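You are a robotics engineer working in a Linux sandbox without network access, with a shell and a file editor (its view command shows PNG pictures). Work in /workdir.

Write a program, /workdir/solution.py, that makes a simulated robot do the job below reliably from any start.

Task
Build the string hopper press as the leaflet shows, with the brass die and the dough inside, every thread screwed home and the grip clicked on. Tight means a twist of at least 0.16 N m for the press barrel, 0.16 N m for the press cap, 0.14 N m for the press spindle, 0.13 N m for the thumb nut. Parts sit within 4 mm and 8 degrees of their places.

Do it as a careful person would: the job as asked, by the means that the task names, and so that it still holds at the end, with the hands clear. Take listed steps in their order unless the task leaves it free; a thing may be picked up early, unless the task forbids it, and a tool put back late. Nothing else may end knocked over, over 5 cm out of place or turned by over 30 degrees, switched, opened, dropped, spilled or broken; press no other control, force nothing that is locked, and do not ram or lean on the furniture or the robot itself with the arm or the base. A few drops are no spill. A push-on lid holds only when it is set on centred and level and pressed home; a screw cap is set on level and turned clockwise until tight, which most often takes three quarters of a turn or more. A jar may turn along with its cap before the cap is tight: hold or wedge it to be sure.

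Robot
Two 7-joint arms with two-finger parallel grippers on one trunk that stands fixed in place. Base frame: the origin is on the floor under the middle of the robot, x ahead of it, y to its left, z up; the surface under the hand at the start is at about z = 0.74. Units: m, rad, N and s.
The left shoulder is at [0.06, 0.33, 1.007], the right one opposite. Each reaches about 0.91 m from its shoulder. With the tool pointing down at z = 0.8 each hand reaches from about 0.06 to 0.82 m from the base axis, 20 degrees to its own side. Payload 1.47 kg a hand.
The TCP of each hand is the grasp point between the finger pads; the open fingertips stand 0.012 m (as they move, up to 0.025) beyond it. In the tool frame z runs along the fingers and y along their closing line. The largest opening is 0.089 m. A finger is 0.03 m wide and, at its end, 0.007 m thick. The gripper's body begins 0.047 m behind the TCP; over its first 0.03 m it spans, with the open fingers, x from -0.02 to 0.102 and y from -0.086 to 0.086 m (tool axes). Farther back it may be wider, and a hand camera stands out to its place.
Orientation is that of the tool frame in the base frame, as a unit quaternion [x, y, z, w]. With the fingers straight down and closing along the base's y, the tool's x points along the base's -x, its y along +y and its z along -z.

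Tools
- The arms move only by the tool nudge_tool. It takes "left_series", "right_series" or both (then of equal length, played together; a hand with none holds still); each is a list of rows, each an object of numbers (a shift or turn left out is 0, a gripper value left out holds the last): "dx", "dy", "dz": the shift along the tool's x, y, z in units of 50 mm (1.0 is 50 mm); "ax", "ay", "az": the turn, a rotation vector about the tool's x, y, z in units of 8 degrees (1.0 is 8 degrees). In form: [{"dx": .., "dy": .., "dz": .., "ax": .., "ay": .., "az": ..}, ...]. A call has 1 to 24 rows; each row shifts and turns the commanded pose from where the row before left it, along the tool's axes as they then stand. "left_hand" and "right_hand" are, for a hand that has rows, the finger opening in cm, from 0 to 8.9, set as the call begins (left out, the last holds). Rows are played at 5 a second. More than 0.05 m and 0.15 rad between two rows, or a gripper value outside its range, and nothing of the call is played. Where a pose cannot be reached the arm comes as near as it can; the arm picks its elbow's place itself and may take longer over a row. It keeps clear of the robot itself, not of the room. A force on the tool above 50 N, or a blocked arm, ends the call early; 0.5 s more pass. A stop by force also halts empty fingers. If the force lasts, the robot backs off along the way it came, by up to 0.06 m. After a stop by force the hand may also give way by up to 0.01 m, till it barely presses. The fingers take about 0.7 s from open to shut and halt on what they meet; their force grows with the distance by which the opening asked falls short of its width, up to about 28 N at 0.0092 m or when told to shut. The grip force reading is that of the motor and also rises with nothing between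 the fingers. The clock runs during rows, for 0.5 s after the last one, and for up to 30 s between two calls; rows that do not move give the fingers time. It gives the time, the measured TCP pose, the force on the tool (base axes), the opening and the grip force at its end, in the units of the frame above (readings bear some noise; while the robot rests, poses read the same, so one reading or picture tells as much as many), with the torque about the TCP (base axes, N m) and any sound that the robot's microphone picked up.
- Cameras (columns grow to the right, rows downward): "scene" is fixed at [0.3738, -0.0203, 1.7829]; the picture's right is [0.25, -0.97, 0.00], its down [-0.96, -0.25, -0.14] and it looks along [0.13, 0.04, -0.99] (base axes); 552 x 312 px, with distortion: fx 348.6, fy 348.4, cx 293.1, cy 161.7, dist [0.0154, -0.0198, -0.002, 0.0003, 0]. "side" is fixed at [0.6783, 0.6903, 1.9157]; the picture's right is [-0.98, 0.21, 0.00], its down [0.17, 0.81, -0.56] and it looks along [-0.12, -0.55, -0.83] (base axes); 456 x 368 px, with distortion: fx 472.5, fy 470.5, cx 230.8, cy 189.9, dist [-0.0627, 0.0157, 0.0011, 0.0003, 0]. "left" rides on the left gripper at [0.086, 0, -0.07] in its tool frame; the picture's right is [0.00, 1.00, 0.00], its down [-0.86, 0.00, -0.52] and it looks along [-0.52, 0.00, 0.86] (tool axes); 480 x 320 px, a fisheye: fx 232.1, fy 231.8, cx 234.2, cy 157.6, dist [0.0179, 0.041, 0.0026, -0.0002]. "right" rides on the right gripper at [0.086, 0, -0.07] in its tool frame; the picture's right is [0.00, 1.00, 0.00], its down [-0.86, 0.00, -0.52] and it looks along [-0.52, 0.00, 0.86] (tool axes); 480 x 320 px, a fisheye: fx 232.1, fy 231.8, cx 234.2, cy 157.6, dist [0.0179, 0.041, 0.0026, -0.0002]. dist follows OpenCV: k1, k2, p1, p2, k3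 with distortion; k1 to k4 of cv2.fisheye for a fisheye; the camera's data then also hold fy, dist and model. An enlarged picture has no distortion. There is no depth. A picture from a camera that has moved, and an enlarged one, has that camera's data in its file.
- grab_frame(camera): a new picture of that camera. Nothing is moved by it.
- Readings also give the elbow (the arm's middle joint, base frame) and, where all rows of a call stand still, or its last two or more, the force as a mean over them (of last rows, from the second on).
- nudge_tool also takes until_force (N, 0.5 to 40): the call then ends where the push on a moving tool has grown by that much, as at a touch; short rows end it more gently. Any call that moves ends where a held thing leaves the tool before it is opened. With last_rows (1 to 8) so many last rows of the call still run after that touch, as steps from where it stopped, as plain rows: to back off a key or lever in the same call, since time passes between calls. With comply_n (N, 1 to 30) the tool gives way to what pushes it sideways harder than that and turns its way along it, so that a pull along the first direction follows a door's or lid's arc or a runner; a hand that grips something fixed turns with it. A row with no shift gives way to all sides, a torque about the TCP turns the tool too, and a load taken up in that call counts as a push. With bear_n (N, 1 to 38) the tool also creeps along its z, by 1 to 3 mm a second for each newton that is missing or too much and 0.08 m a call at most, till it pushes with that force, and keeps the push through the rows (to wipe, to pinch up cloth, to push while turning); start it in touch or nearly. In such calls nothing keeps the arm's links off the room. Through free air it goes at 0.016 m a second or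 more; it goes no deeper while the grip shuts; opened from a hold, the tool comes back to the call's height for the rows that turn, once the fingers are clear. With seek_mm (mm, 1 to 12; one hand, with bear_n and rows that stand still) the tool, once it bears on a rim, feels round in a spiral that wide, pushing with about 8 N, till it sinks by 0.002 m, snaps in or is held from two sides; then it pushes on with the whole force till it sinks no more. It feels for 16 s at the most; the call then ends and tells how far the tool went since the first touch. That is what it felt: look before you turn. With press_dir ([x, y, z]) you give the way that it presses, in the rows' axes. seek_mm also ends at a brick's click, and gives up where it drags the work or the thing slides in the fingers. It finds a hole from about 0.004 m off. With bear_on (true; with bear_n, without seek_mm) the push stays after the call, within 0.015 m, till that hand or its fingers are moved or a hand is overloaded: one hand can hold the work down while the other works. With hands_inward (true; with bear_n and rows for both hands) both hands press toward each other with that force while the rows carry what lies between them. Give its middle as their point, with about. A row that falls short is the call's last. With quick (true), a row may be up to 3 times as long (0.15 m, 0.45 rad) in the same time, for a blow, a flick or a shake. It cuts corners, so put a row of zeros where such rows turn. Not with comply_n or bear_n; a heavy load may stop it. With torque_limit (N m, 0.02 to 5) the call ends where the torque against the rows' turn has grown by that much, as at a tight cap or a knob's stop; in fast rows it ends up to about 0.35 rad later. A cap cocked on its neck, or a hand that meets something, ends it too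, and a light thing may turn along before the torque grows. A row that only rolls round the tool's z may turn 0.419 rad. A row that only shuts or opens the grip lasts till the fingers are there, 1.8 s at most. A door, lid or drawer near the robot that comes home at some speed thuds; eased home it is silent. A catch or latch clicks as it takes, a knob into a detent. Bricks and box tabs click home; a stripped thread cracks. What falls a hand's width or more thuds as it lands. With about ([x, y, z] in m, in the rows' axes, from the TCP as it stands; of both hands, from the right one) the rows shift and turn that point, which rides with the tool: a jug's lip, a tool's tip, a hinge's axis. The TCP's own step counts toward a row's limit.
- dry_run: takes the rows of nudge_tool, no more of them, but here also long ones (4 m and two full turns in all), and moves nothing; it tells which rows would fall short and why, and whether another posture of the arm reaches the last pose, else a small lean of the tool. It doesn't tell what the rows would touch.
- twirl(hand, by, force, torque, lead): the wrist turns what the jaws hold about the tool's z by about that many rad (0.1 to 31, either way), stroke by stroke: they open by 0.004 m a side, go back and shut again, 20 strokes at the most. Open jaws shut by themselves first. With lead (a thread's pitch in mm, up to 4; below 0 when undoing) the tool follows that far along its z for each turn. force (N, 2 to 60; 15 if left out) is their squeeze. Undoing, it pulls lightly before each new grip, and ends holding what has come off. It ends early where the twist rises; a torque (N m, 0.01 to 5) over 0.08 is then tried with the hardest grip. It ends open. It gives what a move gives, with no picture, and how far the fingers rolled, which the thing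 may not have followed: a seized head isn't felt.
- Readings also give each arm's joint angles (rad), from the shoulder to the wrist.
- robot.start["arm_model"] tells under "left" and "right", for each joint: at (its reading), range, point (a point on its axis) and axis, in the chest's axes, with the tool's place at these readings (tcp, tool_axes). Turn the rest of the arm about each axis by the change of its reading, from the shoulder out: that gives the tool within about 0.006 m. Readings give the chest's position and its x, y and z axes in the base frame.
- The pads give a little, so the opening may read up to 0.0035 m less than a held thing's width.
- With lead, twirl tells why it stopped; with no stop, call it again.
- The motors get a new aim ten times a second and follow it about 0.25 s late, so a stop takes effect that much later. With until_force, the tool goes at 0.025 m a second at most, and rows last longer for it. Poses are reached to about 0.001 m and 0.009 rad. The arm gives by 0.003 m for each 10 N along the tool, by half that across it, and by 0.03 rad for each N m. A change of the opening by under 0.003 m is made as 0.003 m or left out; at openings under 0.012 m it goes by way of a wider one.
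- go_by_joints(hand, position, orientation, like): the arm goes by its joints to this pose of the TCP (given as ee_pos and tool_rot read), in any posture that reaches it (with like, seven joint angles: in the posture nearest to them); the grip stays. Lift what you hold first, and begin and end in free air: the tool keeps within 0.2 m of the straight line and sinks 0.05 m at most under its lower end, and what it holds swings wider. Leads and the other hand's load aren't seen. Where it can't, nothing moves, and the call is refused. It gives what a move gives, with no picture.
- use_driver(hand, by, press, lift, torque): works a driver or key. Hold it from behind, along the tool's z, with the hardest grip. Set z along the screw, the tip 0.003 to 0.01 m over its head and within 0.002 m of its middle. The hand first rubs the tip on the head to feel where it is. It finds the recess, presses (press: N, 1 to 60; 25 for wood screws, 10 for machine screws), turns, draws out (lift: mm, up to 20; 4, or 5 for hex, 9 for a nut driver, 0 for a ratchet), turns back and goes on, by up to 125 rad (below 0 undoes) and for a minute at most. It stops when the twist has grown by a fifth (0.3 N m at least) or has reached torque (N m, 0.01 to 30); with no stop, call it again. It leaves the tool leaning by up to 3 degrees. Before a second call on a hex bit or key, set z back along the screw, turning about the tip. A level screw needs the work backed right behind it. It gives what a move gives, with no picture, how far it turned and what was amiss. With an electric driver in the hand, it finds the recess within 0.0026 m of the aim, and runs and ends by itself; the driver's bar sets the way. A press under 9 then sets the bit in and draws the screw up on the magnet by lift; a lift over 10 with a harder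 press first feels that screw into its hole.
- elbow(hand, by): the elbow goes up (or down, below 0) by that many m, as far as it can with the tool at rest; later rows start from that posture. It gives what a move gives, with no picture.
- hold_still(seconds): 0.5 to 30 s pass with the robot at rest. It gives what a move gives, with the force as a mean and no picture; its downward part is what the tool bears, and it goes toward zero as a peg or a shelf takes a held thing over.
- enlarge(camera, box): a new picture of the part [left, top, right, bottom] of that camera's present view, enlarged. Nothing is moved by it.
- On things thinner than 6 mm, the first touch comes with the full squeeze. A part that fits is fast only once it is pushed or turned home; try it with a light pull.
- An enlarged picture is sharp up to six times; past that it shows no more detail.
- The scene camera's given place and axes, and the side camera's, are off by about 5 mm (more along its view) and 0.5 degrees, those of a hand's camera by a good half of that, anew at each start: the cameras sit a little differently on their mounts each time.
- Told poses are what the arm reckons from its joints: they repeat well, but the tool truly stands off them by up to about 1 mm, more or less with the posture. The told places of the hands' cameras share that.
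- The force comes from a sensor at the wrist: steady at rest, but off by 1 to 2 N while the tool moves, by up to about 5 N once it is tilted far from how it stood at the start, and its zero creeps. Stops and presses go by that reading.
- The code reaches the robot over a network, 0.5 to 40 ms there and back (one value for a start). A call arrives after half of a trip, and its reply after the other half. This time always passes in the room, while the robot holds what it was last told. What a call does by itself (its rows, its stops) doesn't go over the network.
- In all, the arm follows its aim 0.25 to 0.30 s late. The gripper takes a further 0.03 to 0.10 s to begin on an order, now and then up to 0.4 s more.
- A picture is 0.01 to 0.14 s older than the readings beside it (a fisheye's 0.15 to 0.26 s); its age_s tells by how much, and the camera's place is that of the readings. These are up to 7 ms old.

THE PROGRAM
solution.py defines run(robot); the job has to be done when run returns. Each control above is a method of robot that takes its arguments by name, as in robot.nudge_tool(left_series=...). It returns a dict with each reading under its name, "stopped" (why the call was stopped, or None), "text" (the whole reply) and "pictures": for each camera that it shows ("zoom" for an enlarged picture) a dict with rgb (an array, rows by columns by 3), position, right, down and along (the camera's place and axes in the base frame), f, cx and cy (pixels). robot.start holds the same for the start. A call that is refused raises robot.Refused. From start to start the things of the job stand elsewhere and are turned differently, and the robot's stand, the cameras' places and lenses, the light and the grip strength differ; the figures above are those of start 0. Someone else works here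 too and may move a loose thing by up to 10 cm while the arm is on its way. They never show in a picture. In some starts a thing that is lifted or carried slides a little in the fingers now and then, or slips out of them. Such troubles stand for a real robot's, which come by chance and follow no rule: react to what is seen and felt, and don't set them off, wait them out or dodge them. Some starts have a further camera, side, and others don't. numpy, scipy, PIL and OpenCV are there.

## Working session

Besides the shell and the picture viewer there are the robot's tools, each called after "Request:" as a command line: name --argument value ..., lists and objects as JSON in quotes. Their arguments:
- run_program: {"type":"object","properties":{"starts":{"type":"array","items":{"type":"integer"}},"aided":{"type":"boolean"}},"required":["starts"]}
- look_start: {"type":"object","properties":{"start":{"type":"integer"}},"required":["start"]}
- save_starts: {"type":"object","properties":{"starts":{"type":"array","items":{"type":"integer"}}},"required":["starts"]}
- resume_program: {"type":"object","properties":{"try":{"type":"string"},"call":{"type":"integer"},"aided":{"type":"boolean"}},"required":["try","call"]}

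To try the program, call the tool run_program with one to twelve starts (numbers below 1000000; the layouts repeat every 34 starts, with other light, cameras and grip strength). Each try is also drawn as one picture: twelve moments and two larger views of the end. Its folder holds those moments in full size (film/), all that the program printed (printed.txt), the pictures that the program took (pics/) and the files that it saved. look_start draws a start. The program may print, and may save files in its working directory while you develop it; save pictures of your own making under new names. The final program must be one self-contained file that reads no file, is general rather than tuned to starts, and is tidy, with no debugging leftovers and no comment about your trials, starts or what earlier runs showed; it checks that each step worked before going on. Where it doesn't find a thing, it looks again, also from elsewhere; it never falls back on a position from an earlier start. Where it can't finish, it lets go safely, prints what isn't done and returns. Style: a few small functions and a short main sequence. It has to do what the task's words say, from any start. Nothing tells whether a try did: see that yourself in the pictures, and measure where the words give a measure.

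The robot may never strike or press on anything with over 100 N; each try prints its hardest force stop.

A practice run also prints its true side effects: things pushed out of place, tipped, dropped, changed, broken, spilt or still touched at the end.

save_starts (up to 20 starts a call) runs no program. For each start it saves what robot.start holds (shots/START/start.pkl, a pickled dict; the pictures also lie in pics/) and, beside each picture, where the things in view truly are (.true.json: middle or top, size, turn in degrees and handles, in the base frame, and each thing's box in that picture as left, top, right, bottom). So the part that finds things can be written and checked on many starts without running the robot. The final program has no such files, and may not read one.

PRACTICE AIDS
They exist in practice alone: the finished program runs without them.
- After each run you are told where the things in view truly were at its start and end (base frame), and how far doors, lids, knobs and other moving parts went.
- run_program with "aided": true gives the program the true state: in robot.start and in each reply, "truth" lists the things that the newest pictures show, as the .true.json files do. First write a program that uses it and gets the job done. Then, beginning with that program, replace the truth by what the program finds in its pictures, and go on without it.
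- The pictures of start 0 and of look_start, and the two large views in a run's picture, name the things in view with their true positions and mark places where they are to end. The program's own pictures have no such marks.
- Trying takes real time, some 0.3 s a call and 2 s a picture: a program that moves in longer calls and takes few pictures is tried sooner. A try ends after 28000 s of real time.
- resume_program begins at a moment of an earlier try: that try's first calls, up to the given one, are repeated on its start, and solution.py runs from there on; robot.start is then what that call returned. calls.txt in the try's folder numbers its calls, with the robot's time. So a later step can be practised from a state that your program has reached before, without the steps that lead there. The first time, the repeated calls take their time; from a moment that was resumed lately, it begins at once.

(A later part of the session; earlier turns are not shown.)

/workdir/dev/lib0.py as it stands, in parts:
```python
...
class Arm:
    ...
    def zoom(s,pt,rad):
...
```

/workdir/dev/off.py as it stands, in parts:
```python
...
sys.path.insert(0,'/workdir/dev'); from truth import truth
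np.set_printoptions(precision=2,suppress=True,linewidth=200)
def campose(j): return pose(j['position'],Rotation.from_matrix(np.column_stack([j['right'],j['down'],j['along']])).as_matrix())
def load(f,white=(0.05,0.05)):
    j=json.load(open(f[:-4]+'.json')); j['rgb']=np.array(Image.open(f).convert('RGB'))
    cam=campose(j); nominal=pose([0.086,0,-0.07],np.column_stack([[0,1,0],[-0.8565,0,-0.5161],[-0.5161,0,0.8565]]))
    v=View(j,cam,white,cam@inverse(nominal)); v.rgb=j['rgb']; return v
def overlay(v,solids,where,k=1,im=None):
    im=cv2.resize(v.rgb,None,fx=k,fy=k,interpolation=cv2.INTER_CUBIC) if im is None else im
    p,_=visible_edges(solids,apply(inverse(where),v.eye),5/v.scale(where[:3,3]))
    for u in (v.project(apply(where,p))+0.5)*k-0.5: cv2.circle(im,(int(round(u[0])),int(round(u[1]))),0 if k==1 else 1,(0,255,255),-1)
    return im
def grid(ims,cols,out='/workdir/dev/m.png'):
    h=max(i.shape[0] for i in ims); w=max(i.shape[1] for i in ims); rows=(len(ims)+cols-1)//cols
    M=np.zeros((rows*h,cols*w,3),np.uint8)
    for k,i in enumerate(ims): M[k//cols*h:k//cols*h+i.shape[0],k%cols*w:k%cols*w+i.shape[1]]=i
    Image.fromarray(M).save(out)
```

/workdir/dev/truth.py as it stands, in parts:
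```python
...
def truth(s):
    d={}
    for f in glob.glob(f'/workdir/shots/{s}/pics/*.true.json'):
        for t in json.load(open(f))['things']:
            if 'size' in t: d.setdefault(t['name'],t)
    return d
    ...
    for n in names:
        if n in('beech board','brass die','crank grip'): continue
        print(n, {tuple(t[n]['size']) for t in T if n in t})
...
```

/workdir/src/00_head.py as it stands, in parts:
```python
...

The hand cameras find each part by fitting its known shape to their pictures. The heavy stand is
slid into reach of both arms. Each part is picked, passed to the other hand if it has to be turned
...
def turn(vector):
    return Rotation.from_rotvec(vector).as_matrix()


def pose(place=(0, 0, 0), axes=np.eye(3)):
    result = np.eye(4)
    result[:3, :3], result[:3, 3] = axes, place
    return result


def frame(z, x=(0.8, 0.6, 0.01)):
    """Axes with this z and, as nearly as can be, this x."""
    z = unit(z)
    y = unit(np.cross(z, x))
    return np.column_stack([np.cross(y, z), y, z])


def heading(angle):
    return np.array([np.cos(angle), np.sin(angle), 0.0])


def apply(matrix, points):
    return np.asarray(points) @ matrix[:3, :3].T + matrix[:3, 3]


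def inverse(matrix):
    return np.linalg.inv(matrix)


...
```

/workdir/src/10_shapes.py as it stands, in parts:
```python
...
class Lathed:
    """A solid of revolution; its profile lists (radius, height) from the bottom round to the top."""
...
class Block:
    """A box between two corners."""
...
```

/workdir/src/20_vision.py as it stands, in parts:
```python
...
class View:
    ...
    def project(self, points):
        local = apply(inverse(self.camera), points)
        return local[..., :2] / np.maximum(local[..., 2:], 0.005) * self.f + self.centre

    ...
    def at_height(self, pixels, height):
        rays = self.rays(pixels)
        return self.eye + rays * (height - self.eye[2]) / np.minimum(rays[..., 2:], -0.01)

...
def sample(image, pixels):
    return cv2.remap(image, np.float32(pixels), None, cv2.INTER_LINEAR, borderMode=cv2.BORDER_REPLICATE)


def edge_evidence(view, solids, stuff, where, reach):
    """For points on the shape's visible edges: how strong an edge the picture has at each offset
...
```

View /workdir/dev/m.png

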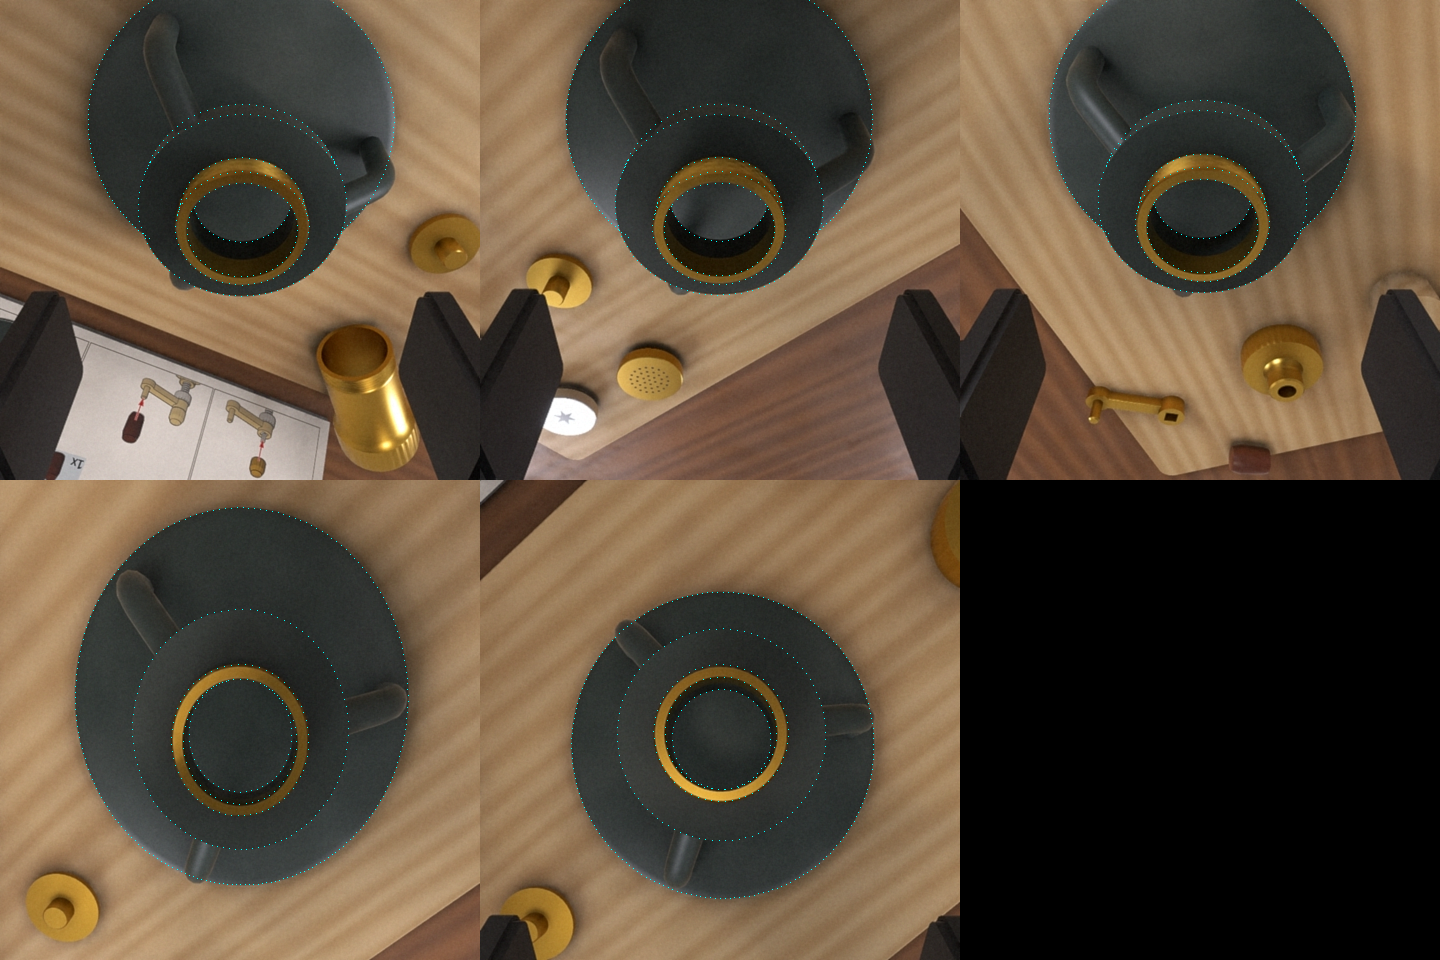

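```bash
cd /workdir; cat > dev/shape.py <<'E'
exec(open('dev/off.py').read())
def score(V,solids,stuff,Ws,w=0.15*MM):
    tot=n=0
    for v,W in zip(V,Ws):
        _,_,o,s,_=edge_evidence(v,solids,stuff,W,1*MM); sg=max(w,o[1]-o[0])
        tot+=(s*np.exp(-0.5*(o/sg)**2)).sum(); n+=len(s)
    return tot/n
def opt(V,make,P,free,stuff,W,loose,mount=False,rounds=(0.8,0.4,0.2,0.1),per=False,reach=6*MM):
    P=dict(P); Ws=[W]*len(V)
    for d in rounds:
        if per: Ws=[fit([v],make(**P),stuff,w,loose=loose,reach=reach)[0] for v,w in zip(V,Ws)]
        else: Ws=[fit(V,make(**P),stuff,Ws[0],loose=loose,reach=reach,mount=mount)[0]]*len(V)
        reach=2*MM
        for k in free:
            c=[P[k]+j*d for j in (0,-1,1,-2,2)]
            P[k]=c[int(np.argmax([score(V,make(**{**P,k:x}),stuff,Ws,max(d/2,0.12)*MM) for x in c]))]
    print({k:round(v,2) for k,v in P.items()},[w[:3,3]*1000 for w in Ws[:2 if per else 1]],Ws[0][:3,2],round(score(V,make(**P),stuff,Ws),3))
    return make(**P),Ws
E
cat > dev/t.py <<'E'
exec(open('dev/shape.py').read())
def stand(hb,h1,h2,rn,ri,rr): return [Lathed((0,0),(80,0),(80,hb),(0,hb)),Lathed((ri,h1),(rr,h1),(rr,h2),(rn,h2),(rn,92),(ri,92),(ri,h1))]
for s in (0,16):
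    V=[load(f) for f in sorted(glob.glob(f'runs/008_start{s}/pics/*zoom.png'))[2:]]; c=truth(s)['press stand']['centre']
    P=dict(hb=6,h1=68,h2=80,rn=24.2,ri=20,rr=40)
    opt(V,stand,P,list(P),'iron',pose([c[0],c[1],0.75]),(10,10,0.05,0.3,0.3,1),True)
    if s==0: seatL=inverse(V[0].tool)@V[0].camera
F=sorted(glob.glob('runs/005_start0/pics/*zoom.png')); V=[load(f) for f in F]
for v in V[10:]: v.camera=v.tool@seatL
T=truth(0); ims=[]
def W0(n): c=T[n]['centre']; return pose([c[0],c[1],0.75])
def die(rs,hs,c,c0): return [Lathed((0,0),(rs-c0,0),(rs,c0),(rs,hs),(24,hs),(24,14-c),(24-c,14),(0,14))]
def dough(c,cz): return [Lathed((0,0),(20-c,0),(20,cz),(20,44-cz),(20-c,44),(0,44))]
def piston(r,h,rb,c): return [Lathed((0,0),(r,0),(r,h),(rb,h),(rb,20-c),(rb-c,20),(0,20))]
def barrel(rc,hc,hs,r,ri): return [Lathed((25,0),(rc,0),(rc,hc),(r,hs),(r,85),(ri,85),(ri,20),(25,20),(25,0))]
def cap(r,h,rb,c,ri,rf,hf): return [Lathed((25,0),(r,0),(r,h),(rf,h),(rb,hf),(rb,34-c),(rb-c,34),(ri,34),(ri,12),(25,12),(25,0))]
def nut(r,h,rt): return [Lathed((0,0),(r,0),(r,h),(rt,18),(0,18))]
def grip(r,r0,h0,h1,r1): return [Lathed((0,0),(r0,0),(r,h0),(r,h1),(r1,34),(0,34))]
def spindle(rt,h1,h2,h3,rc,rs): return [Lathed((0,0),(rt,0),(rt,h1),(rc,h1),(rc,h2),(6,h2),(6,h3),(rs,h3),(rs,76),(0,76))]
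def crank(r,h,d,r2,h2,rp,w,ha,sq): return [Lathed((0,0),(r,0),(r,h),(0,h)),Block((-sq,-sq,1),(sq,sq,h+0.05)),Block((8,-w,0),(d-7,w,ha)),Lathed((0,0),(r2,0),(r2,h2),(rp,h2),(rp,23),(rp-1,24),(0,24),x=d)]
def lying(n,az,tilt,L):
    a=np.array([np.sin(tilt*DEG)*np.cos(az*DEG),np.sin(tilt*DEG)*np.sin(az*DEG),np.cos(tilt*DEG)]); return pose(np.array(T[n]['centre'])-a*L/2*MM,frame(a))
up=(5,5,1,1,1,1); fr=(5,5,5,10,10,10)
c=np.array(T['press crank']['centre']); c[2]=0.75
for name,i,make,P,stuff,W,lo in [('die',10,die,dict(rs=19.5,hs=6,c=0.8,c0=1.5),'brass',W0('brass die'),up),('dough',12,dough,dict(c=3,cz=4),'pale',W0('rice dough roll'),up),
  ('piston',14,piston,dict(r=20.5,h=5,rb=7,c=.6),'brass',W0('press piston'),up),('barrel',16,barrel,dict(rc=29,hc=19,hs=23,r=24.3,ri=21.5),'brass',lying('press barrel',-135,94,85),fr),
  ('cap',8,cap,dict(r=29,h=17,rb=12,c=1,ri=6.3,rf=14,hf=19),'brass',W0('press cap'),(5,5,5,1,1,1)),('nut',4,nut,dict(r=10.6,h=11,rt=7.5),'brass',W0('thumb nut'),(5,5,5,1,1,1)),
  ('grip',2,grip,dict(r=11.5,r0=9.5,h0=5,h1=27,r1=9),'red',lying('crank grip',150,90,34),fr),('spindle',6,spindle,dict(rt=5.7,h1=38,h2=51,h3=63,rc=12.5,rs=3),'pale',lying('press spindle',90,80,76),fr),
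  ('crank',0,crank,dict(r=10.5,h=12,d=58,r2=9.5,h2=8,rp=4,w=6,ha=8,sq=5.3),'brass',pose(c-0.0285*heading(147*DEG),turn(Z*147*DEG)),(5,5,5,1,1,5))]:
    print(name,end=' '); S,Ws=opt(V[i:i+2],make,P,list(P),stuff,W,lo,reach=8*MM)
    ims+=[overlay(v,S,w)for v,w in zip(V[i:i+2],Ws)]
grid(ims[:8],4); grid(ims[8:],4,'dev/m2.png')
E
time python3 dev/t.py
```

```text
{'hb': 6.2, 'h1': 67.8, 'h2': 80.1, 'rn': 24.1, 'ri': 20.2, 'rr': 40.0} [array([607.92,  22.17, 749.93])] [0. 0. 1.] 0.934
{'hb': 5.8, 'h1': 67.4, 'h2': 80.1, 'rn': 24.2, 'ri': 20.2, 'rr': 40.0} [array([612.79, -47.65, 749.96])] [-0.  0.  1.] 0.886
die {'rs': 20.1, 'hs': 6.1, 'c': 0.6, 'c0': 1.4} [array([503.9 , 175.71, 749.13])] [ 0.02 -0.01  1.  ] 0.868
dough {'c': 2.9, 'cz': 3.2} [array([603.68, 266.42, 749.21])] [0.01 0.   1.  ] 0.646
piston {'r': 20.5, 'h': 5.4, 'rb': 6.2, 'c': -0.2} [array([604.  , 162.33, 747.81])] [-0.02 -0.01  1.  ] 0.719
barrel {'rc': 29.4, 'hc': 17.0, 'hs': 25.0, 'r': 24.0, 'ri': 19.9} [array([746.05, 217.15, 775.17])] [-0.68 -0.74 -0.03] 0.585
cap {'r': 28.2, 'h': 15.2, 'rb': 11.7, 'c': 3.2, 'ri': 5.9, 'rf': 11.3, 'hf': 19.4} [array([ 603.28, -151.03,  747.83])] [0.02 0.   1.  ] 0.621
nut {'r': 10.6, 'h': 11.6, 'rt': 7.6} [array([ 746.31, -241.52,  746.03])] [-0. -0.  1.] 0.566
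grip {'r': 10.7, 'r0': 6.5, 'h0': 3.3, 'h1': 27.2, 'r1': 9.0} [array([ 563.92, -265.44,  756.89])] [-0.85  0.52  0.07] 0.313
spindle {'rt': 5.4, 'h1': 38.8, 'h2': 49.4, 'h3': 63.4, 'rc': 12.3, 'rs': 1.4} [array([ 728.65, -200.9 ,  756.48])] [-0.13  0.98  0.17] 0.346
crank {'r': 10.3, 'h': 11.1, 'd': 57.7, 'r2': 9.1, 'h2': 7.8, 'rp': 3.6, 'w': 4.3, 'ha': 8.6, 'sq': 2.9} [array([ 507.02, -178.53,  749.01])] [-0.01  0.    1.  ] 0.785
real	0m29.282s
user	0m29.215s
sys	0m0.130s
```

View /workdir/dev/m.png

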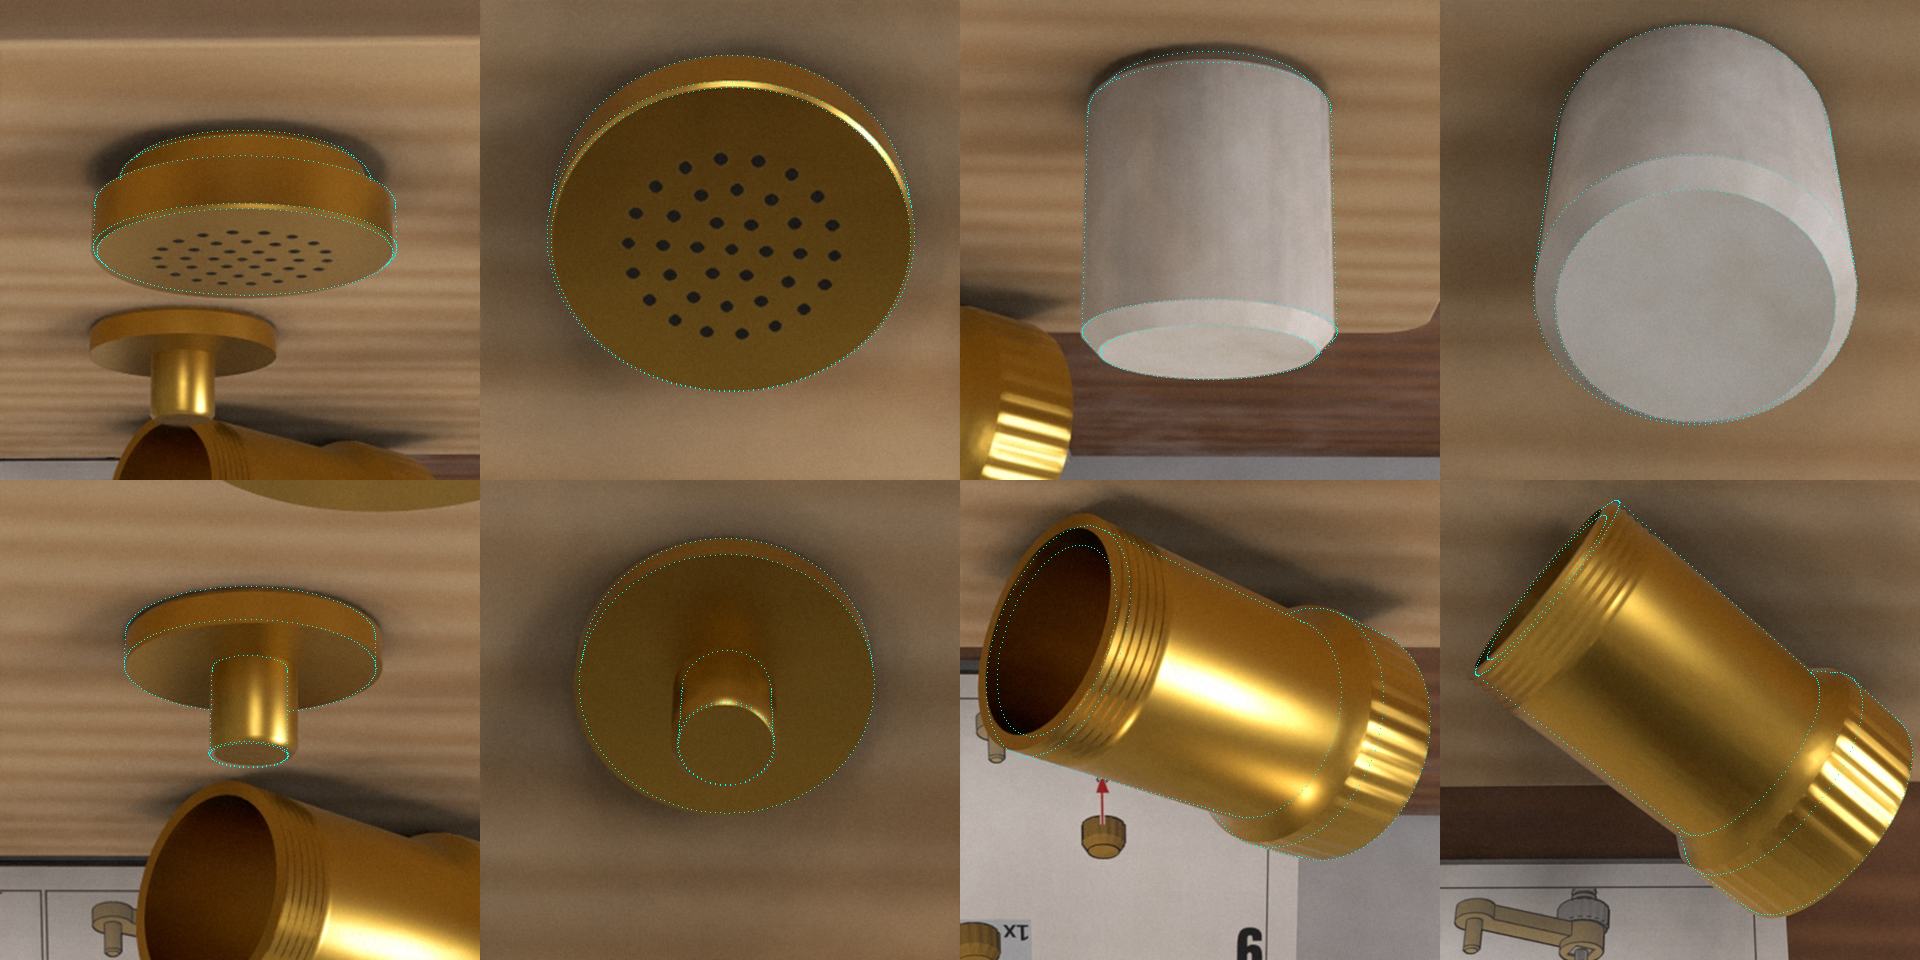

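View /workdir/dev/m2.png

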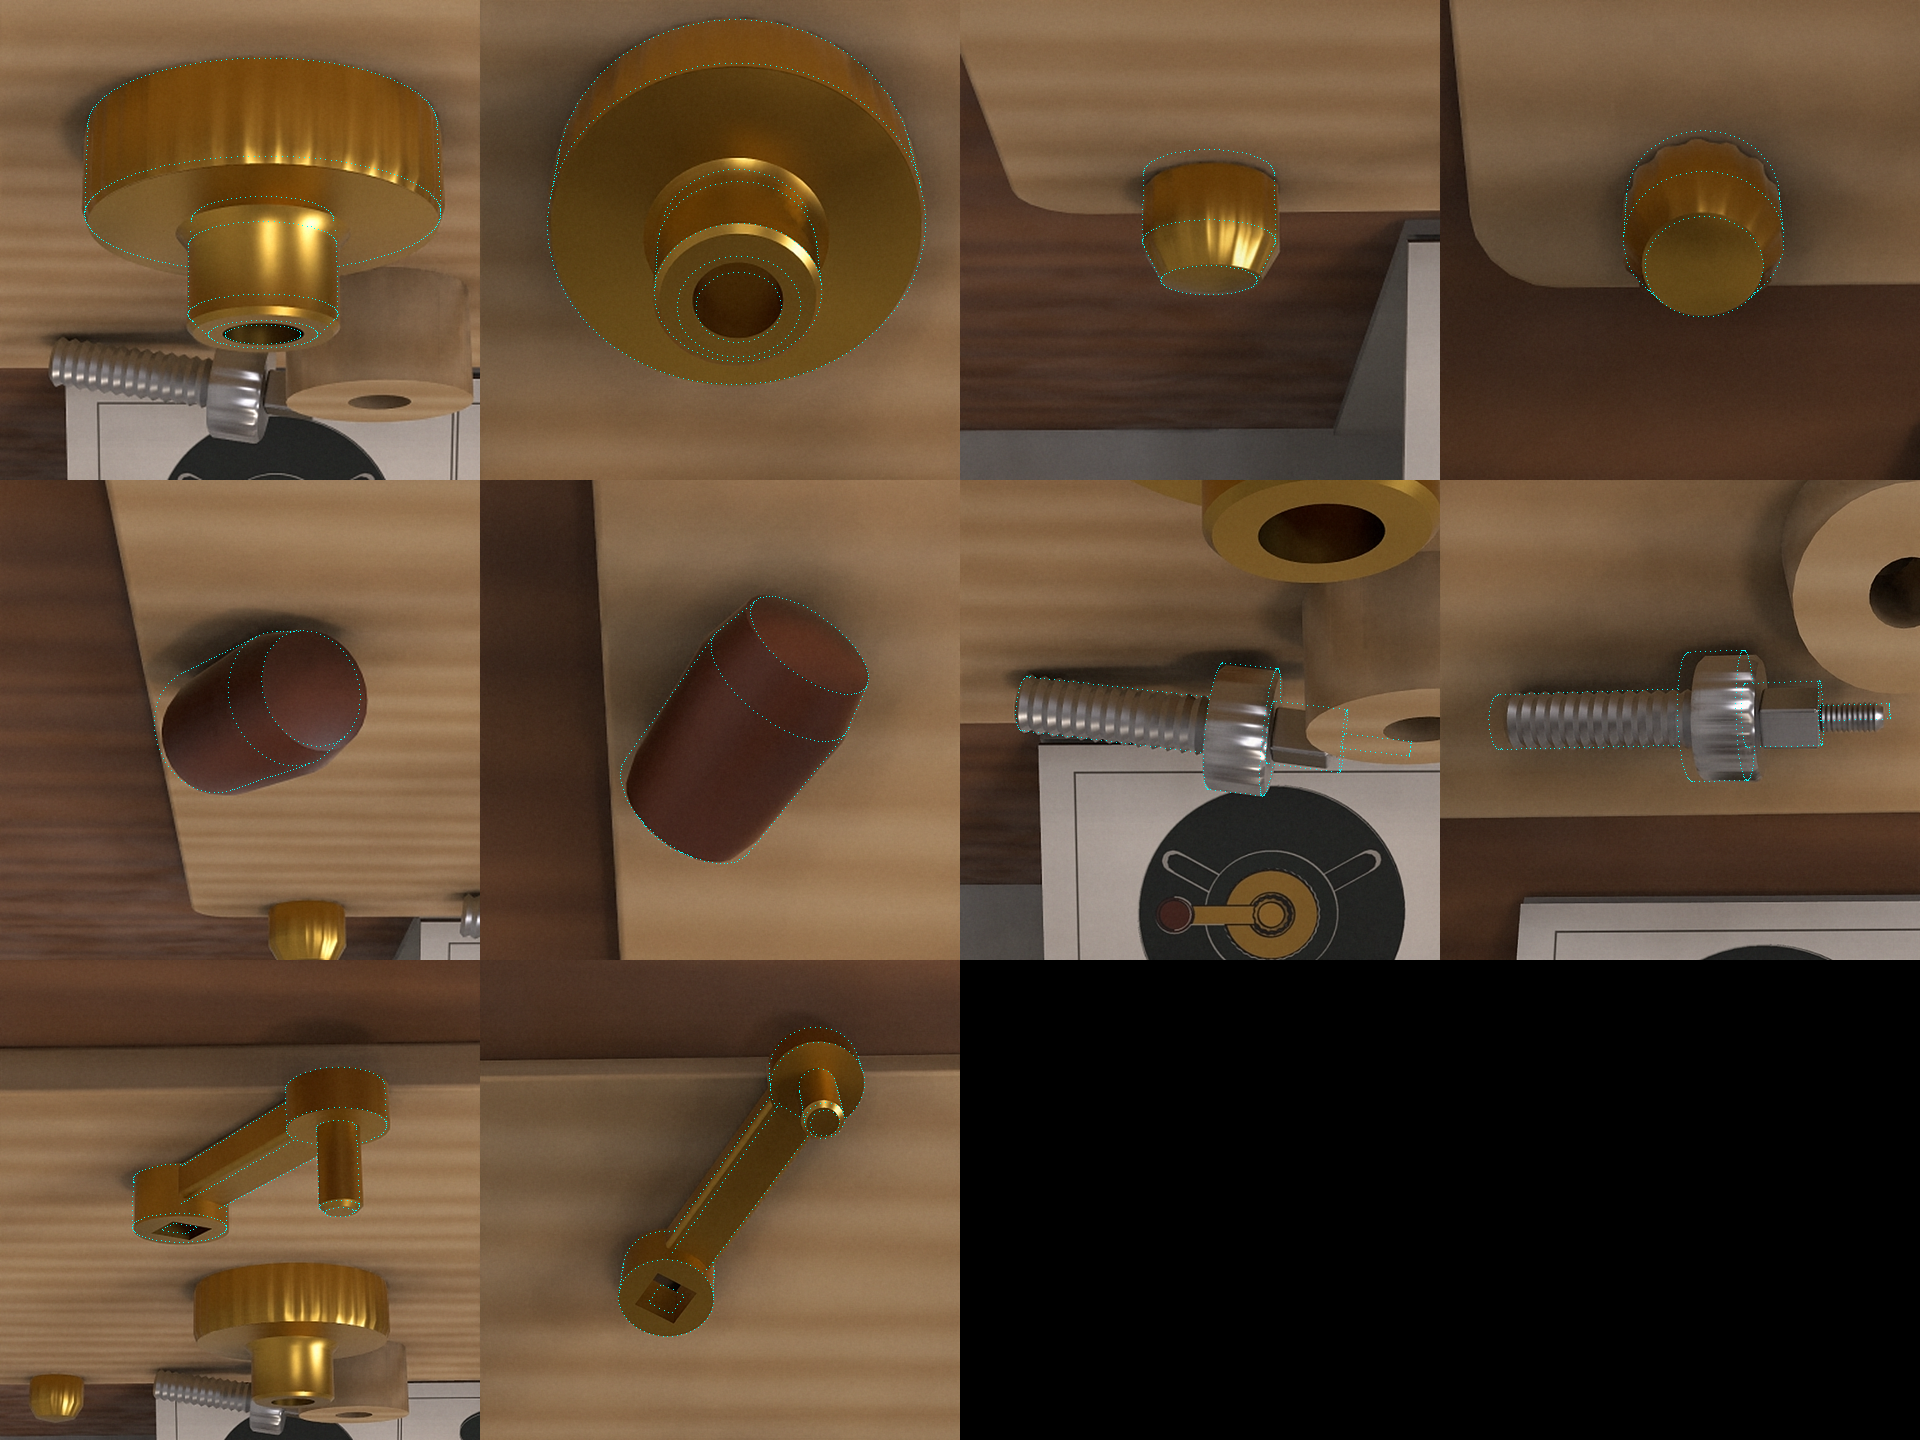

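```bash
cd /workdir; cat > dev/t.py <<'E'
exec(open('dev/off.py').read())
F=sorted(glob.glob('runs/006_start0/pics/*zoom.png')); V=[load(f) for f in F]
def rect(v,T,ax,depth,k=2):
    a,z=np.meshgrid(np.arange(-120,120,1/k)*MM,np.arange(-260,40,1/k)*MM); P=np.zeros(a.shape+(3,)); P[...,ax]=a; P[...,2]=z; P[...,1-ax]=depth
    im=sample(v.rgb,v.project(apply(T,P))).copy(); im=np.uint8(255*(im/255)**0.6)
    for i in range(0,240,20): cv2.line(im,(i*k,0),(i*k,600),(0,255,255) if i!=120 else (255,0,0),1); cv2.putText(im,str(i-120),(i*k+1,590),0,0.35,(255,255,0))
    for i in range(0,300,20): cv2.line(im,(0,i*k),(480,i*k),(0,255,255) if i!=260 else (255,0,0),1); cv2.putText(im,str(i-260),(2,i*k-2),0,0.35,(255,255,0))
    return im
T1=pose([0.3975,-0.0992,0.9506],Rotation.from_quat([-0.7041,0.7101,-0.002,0]).as_matrix()); T2=pose([0.4001,-0.1001,0.9498],Rotation.from_quat([0.001,1,0,-0.002]).as_matrix())
grid([rect(V[0],T1,1,-0.012),rect(V[2],T1,1,-0.012),rect(V[4],T2,0,0.01)],3)
# colours
import collections
S=collections.defaultdict(list)
for s in range(34):
    T=truth(s); st=pickle.load(open(f'shots/{s}/start.pkl','rb'))
    for cam in('left','right'):
        p=st['pictures'][cam]; C=campose(p); l=np.log(np.float32(p['rgb'])+6); f=np.dstack([(l[...,0]+l[...,1])/2,l[...,0]-l[...,1],l[...,1]-l[...,2]])
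        def px(P):
            q=apply(inverse(C),np.atleast_2d(P)); u=cv2.fisheye.projectPoints(q[:,None],np.zeros(3),np.zeros(3),np.array([[p['f'],0,p['cx']],[0,p['fy'],p['cy']],[0,0,1]]),np.array(p['dist']))[0][:,0]
            u=np.int32(np.round(u)); u=u[(u[:,0]>0)&(u[:,0]<479)&(u[:,1]>0)&(u[:,1]<205)]
            return np.median(f[u[:,1],u[:,0]],0) if len(u) else np.full(3,np.nan)
        c=np.array(T['press stand']['centre']); g=np.array([[x,y,0] for x in np.linspace(-1,1,9) for y in np.linspace(-1,1,9)])
        tb=px(np.array([0.36,C[1,3],0.74])+g*[0.06,0.15,0]); S['table'].append(tb)
        if 'beech board' in T: S['board'].append(px(np.array(T['beech board']['centre'])+g*[0.13,0.27,0])-tb)
        for n in('crank grip','brass die','rice dough roll','press cap','steel star die','press stand'):
            if n in T: S[n].append(px(np.array(T[n]['centre'])+g*(0.004 if 'grip' in n else 0.012))-tb)
for k,v in S.items(): print(k,np.nanpercentile(v,[3,25,50,75,97],axis=0).T.round(2).tolist())
E
python3 dev/t.py; cat > dev/e.py <<'E'
def run(robot):
    r=robot.grab_frame(camera='scene'); print([t for t in r['truth'] if 'leaf' in t['name'] or 'size' not in t])
E
grep -h -o '"name": "[^"]*leaflet[^}]*}' -r shots | head -2
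```

```text
table [[4.34, 4.46, 4.59, 4.67, 4.8], [0.27, 0.32, 0.35, 0.37, 0.43], [0.22, 0.26, 0.3, 0.32, 0.41]]
board [[0.32, 0.4, 0.45, 0.54, 0.66], [-0.17, -0.14, -0.13, -0.13, -0.12], [-0.01, 0.01, 0.03, 0.04, 0.06]]
crank grip [[-0.46, -0.33, -0.25, -0.18, -0.04], [-0.02, 0.11, 0.16, 0.19, 0.22], [-0.19, -0.11, -0.04, 0.0, 0.05]]
brass die [[-0.08, 0.05, 0.13, 0.21, 0.47], [-0.13, -0.07, -0.05, -0.04, -0.01], [0.41, 0.55, 0.59, 0.61, 0.65]]
rice dough roll [[0.02, 0.34, 0.43, 0.6, 0.84], [-0.33, -0.28, -0.25, -0.2, -0.18], [-0.28, -0.22, -0.19, -0.12, -0.06]]
press cap [[-0.28, -0.14, -0.08, -0.02, 0.04], [-0.07, -0.03, 0.0, 0.02, 0.05], [0.58, 0.71, 0.78, 0.83, 0.92]]
steel star die [[-0.11, 0.1, 0.18, 0.29, 0.4], [-0.35, -0.29, -0.28, -0.27, -0.25], [-0.32, -0.26, -0.25, -0.23, -0.19]]
press stand [[-1.09, -0.74, -0.61, -0.53, -0.04], [-0.46, -0.39, -0.38, -0.32, -0.2], [-0.28, -0.21, -0.19, -0.15, 0.12]]
```

View /workdir/dev/m.png

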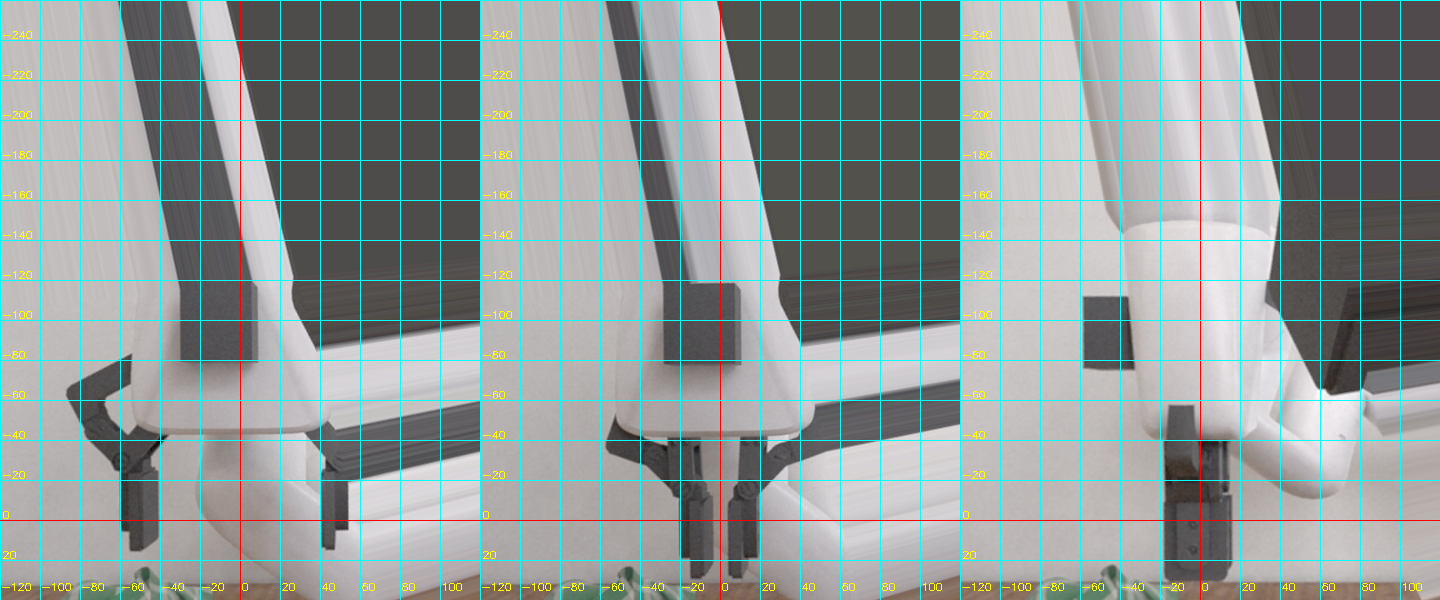

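```bash
cd /workdir
cat > dev/t.py <<'E'
exec(open('dev/off.py').read())
ims=[]
v=load(sorted(glob.glob('runs/008_start0/pics/*zoom.png'))[1])
print(v.at_height(np.array([[283.,330]]),0.74), v.at_height(np.array([[335.,272]]),0.774))
v=load(sorted(glob.glob('runs/008_start0/pics/*zoom.png'))[0])
print(v.at_height(np.array([[206.,326]]),0.74))
# leaflet corners in the scene picture of start 1 (leaflet straight ahead)
for f,pts in (('runs/003_start1/pics/002_zoom.png',[[69,114]]),('runs/003_start1/pics/004_zoom.png',[[236,311]]),('runs/003_start1/pics/005_zoom.png',[[464,159]])):
    v=load(f); u=np.array(pts,float); print(f,v.at_height(u,0.74)*1000,[ (h,(v.at_height(u,h)*1000)[0,:2]) for h in (0.98,1.0,1.02)])
v=load(sorted(glob.glob('runs/008_start29/pics/*zoom.png'))[1]); print(v.at_height(np.array([[361.,303]]),0.774))
v=load(sorted(glob.glob('runs/008_start16/pics/*zoom.png'))[1]); print(v.at_height(np.array([[280.,283]]),0.774))
E
sed -i 's/precision=2/precision=4/' dev/off.py; python3 dev/t.py
```

```text
[[ 0.7922 -0.2013  0.74  ]] [[ 0.6921 -0.1265  0.774 ]]
[[0.7872 0.2128 0.74  ]]
runs/003_start1/pics/002_zoom.png [[1179.6409  246.0346  740.    ]] [(0.98, array([965.9207, 223.8784])), (1.0, array([948.1106, 222.0321])), (1.02, array([930.3006, 220.1857]))]
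runs/003_start1/pics/004_zoom.png [[797.0264 223.7282 740.    ]] [(0.98, array([672.3208, 206.7616])), (1.0, array([661.9286, 205.3477])), (1.02, array([651.5365, 203.9338]))]
runs/003_start1/pics/005_zoom.png [[ 795.8714 -195.1682  740.    ]] [(0.98, array([ 671.4345, -114.6793])), (1.0, array([ 661.0647, -107.9719])), (1.02, array([ 650.695 , -101.2645]))]
[[ 0.7454 -0.0941  0.774 ]]
[[ 0.6971 -0.1986  0.774 ]]
```

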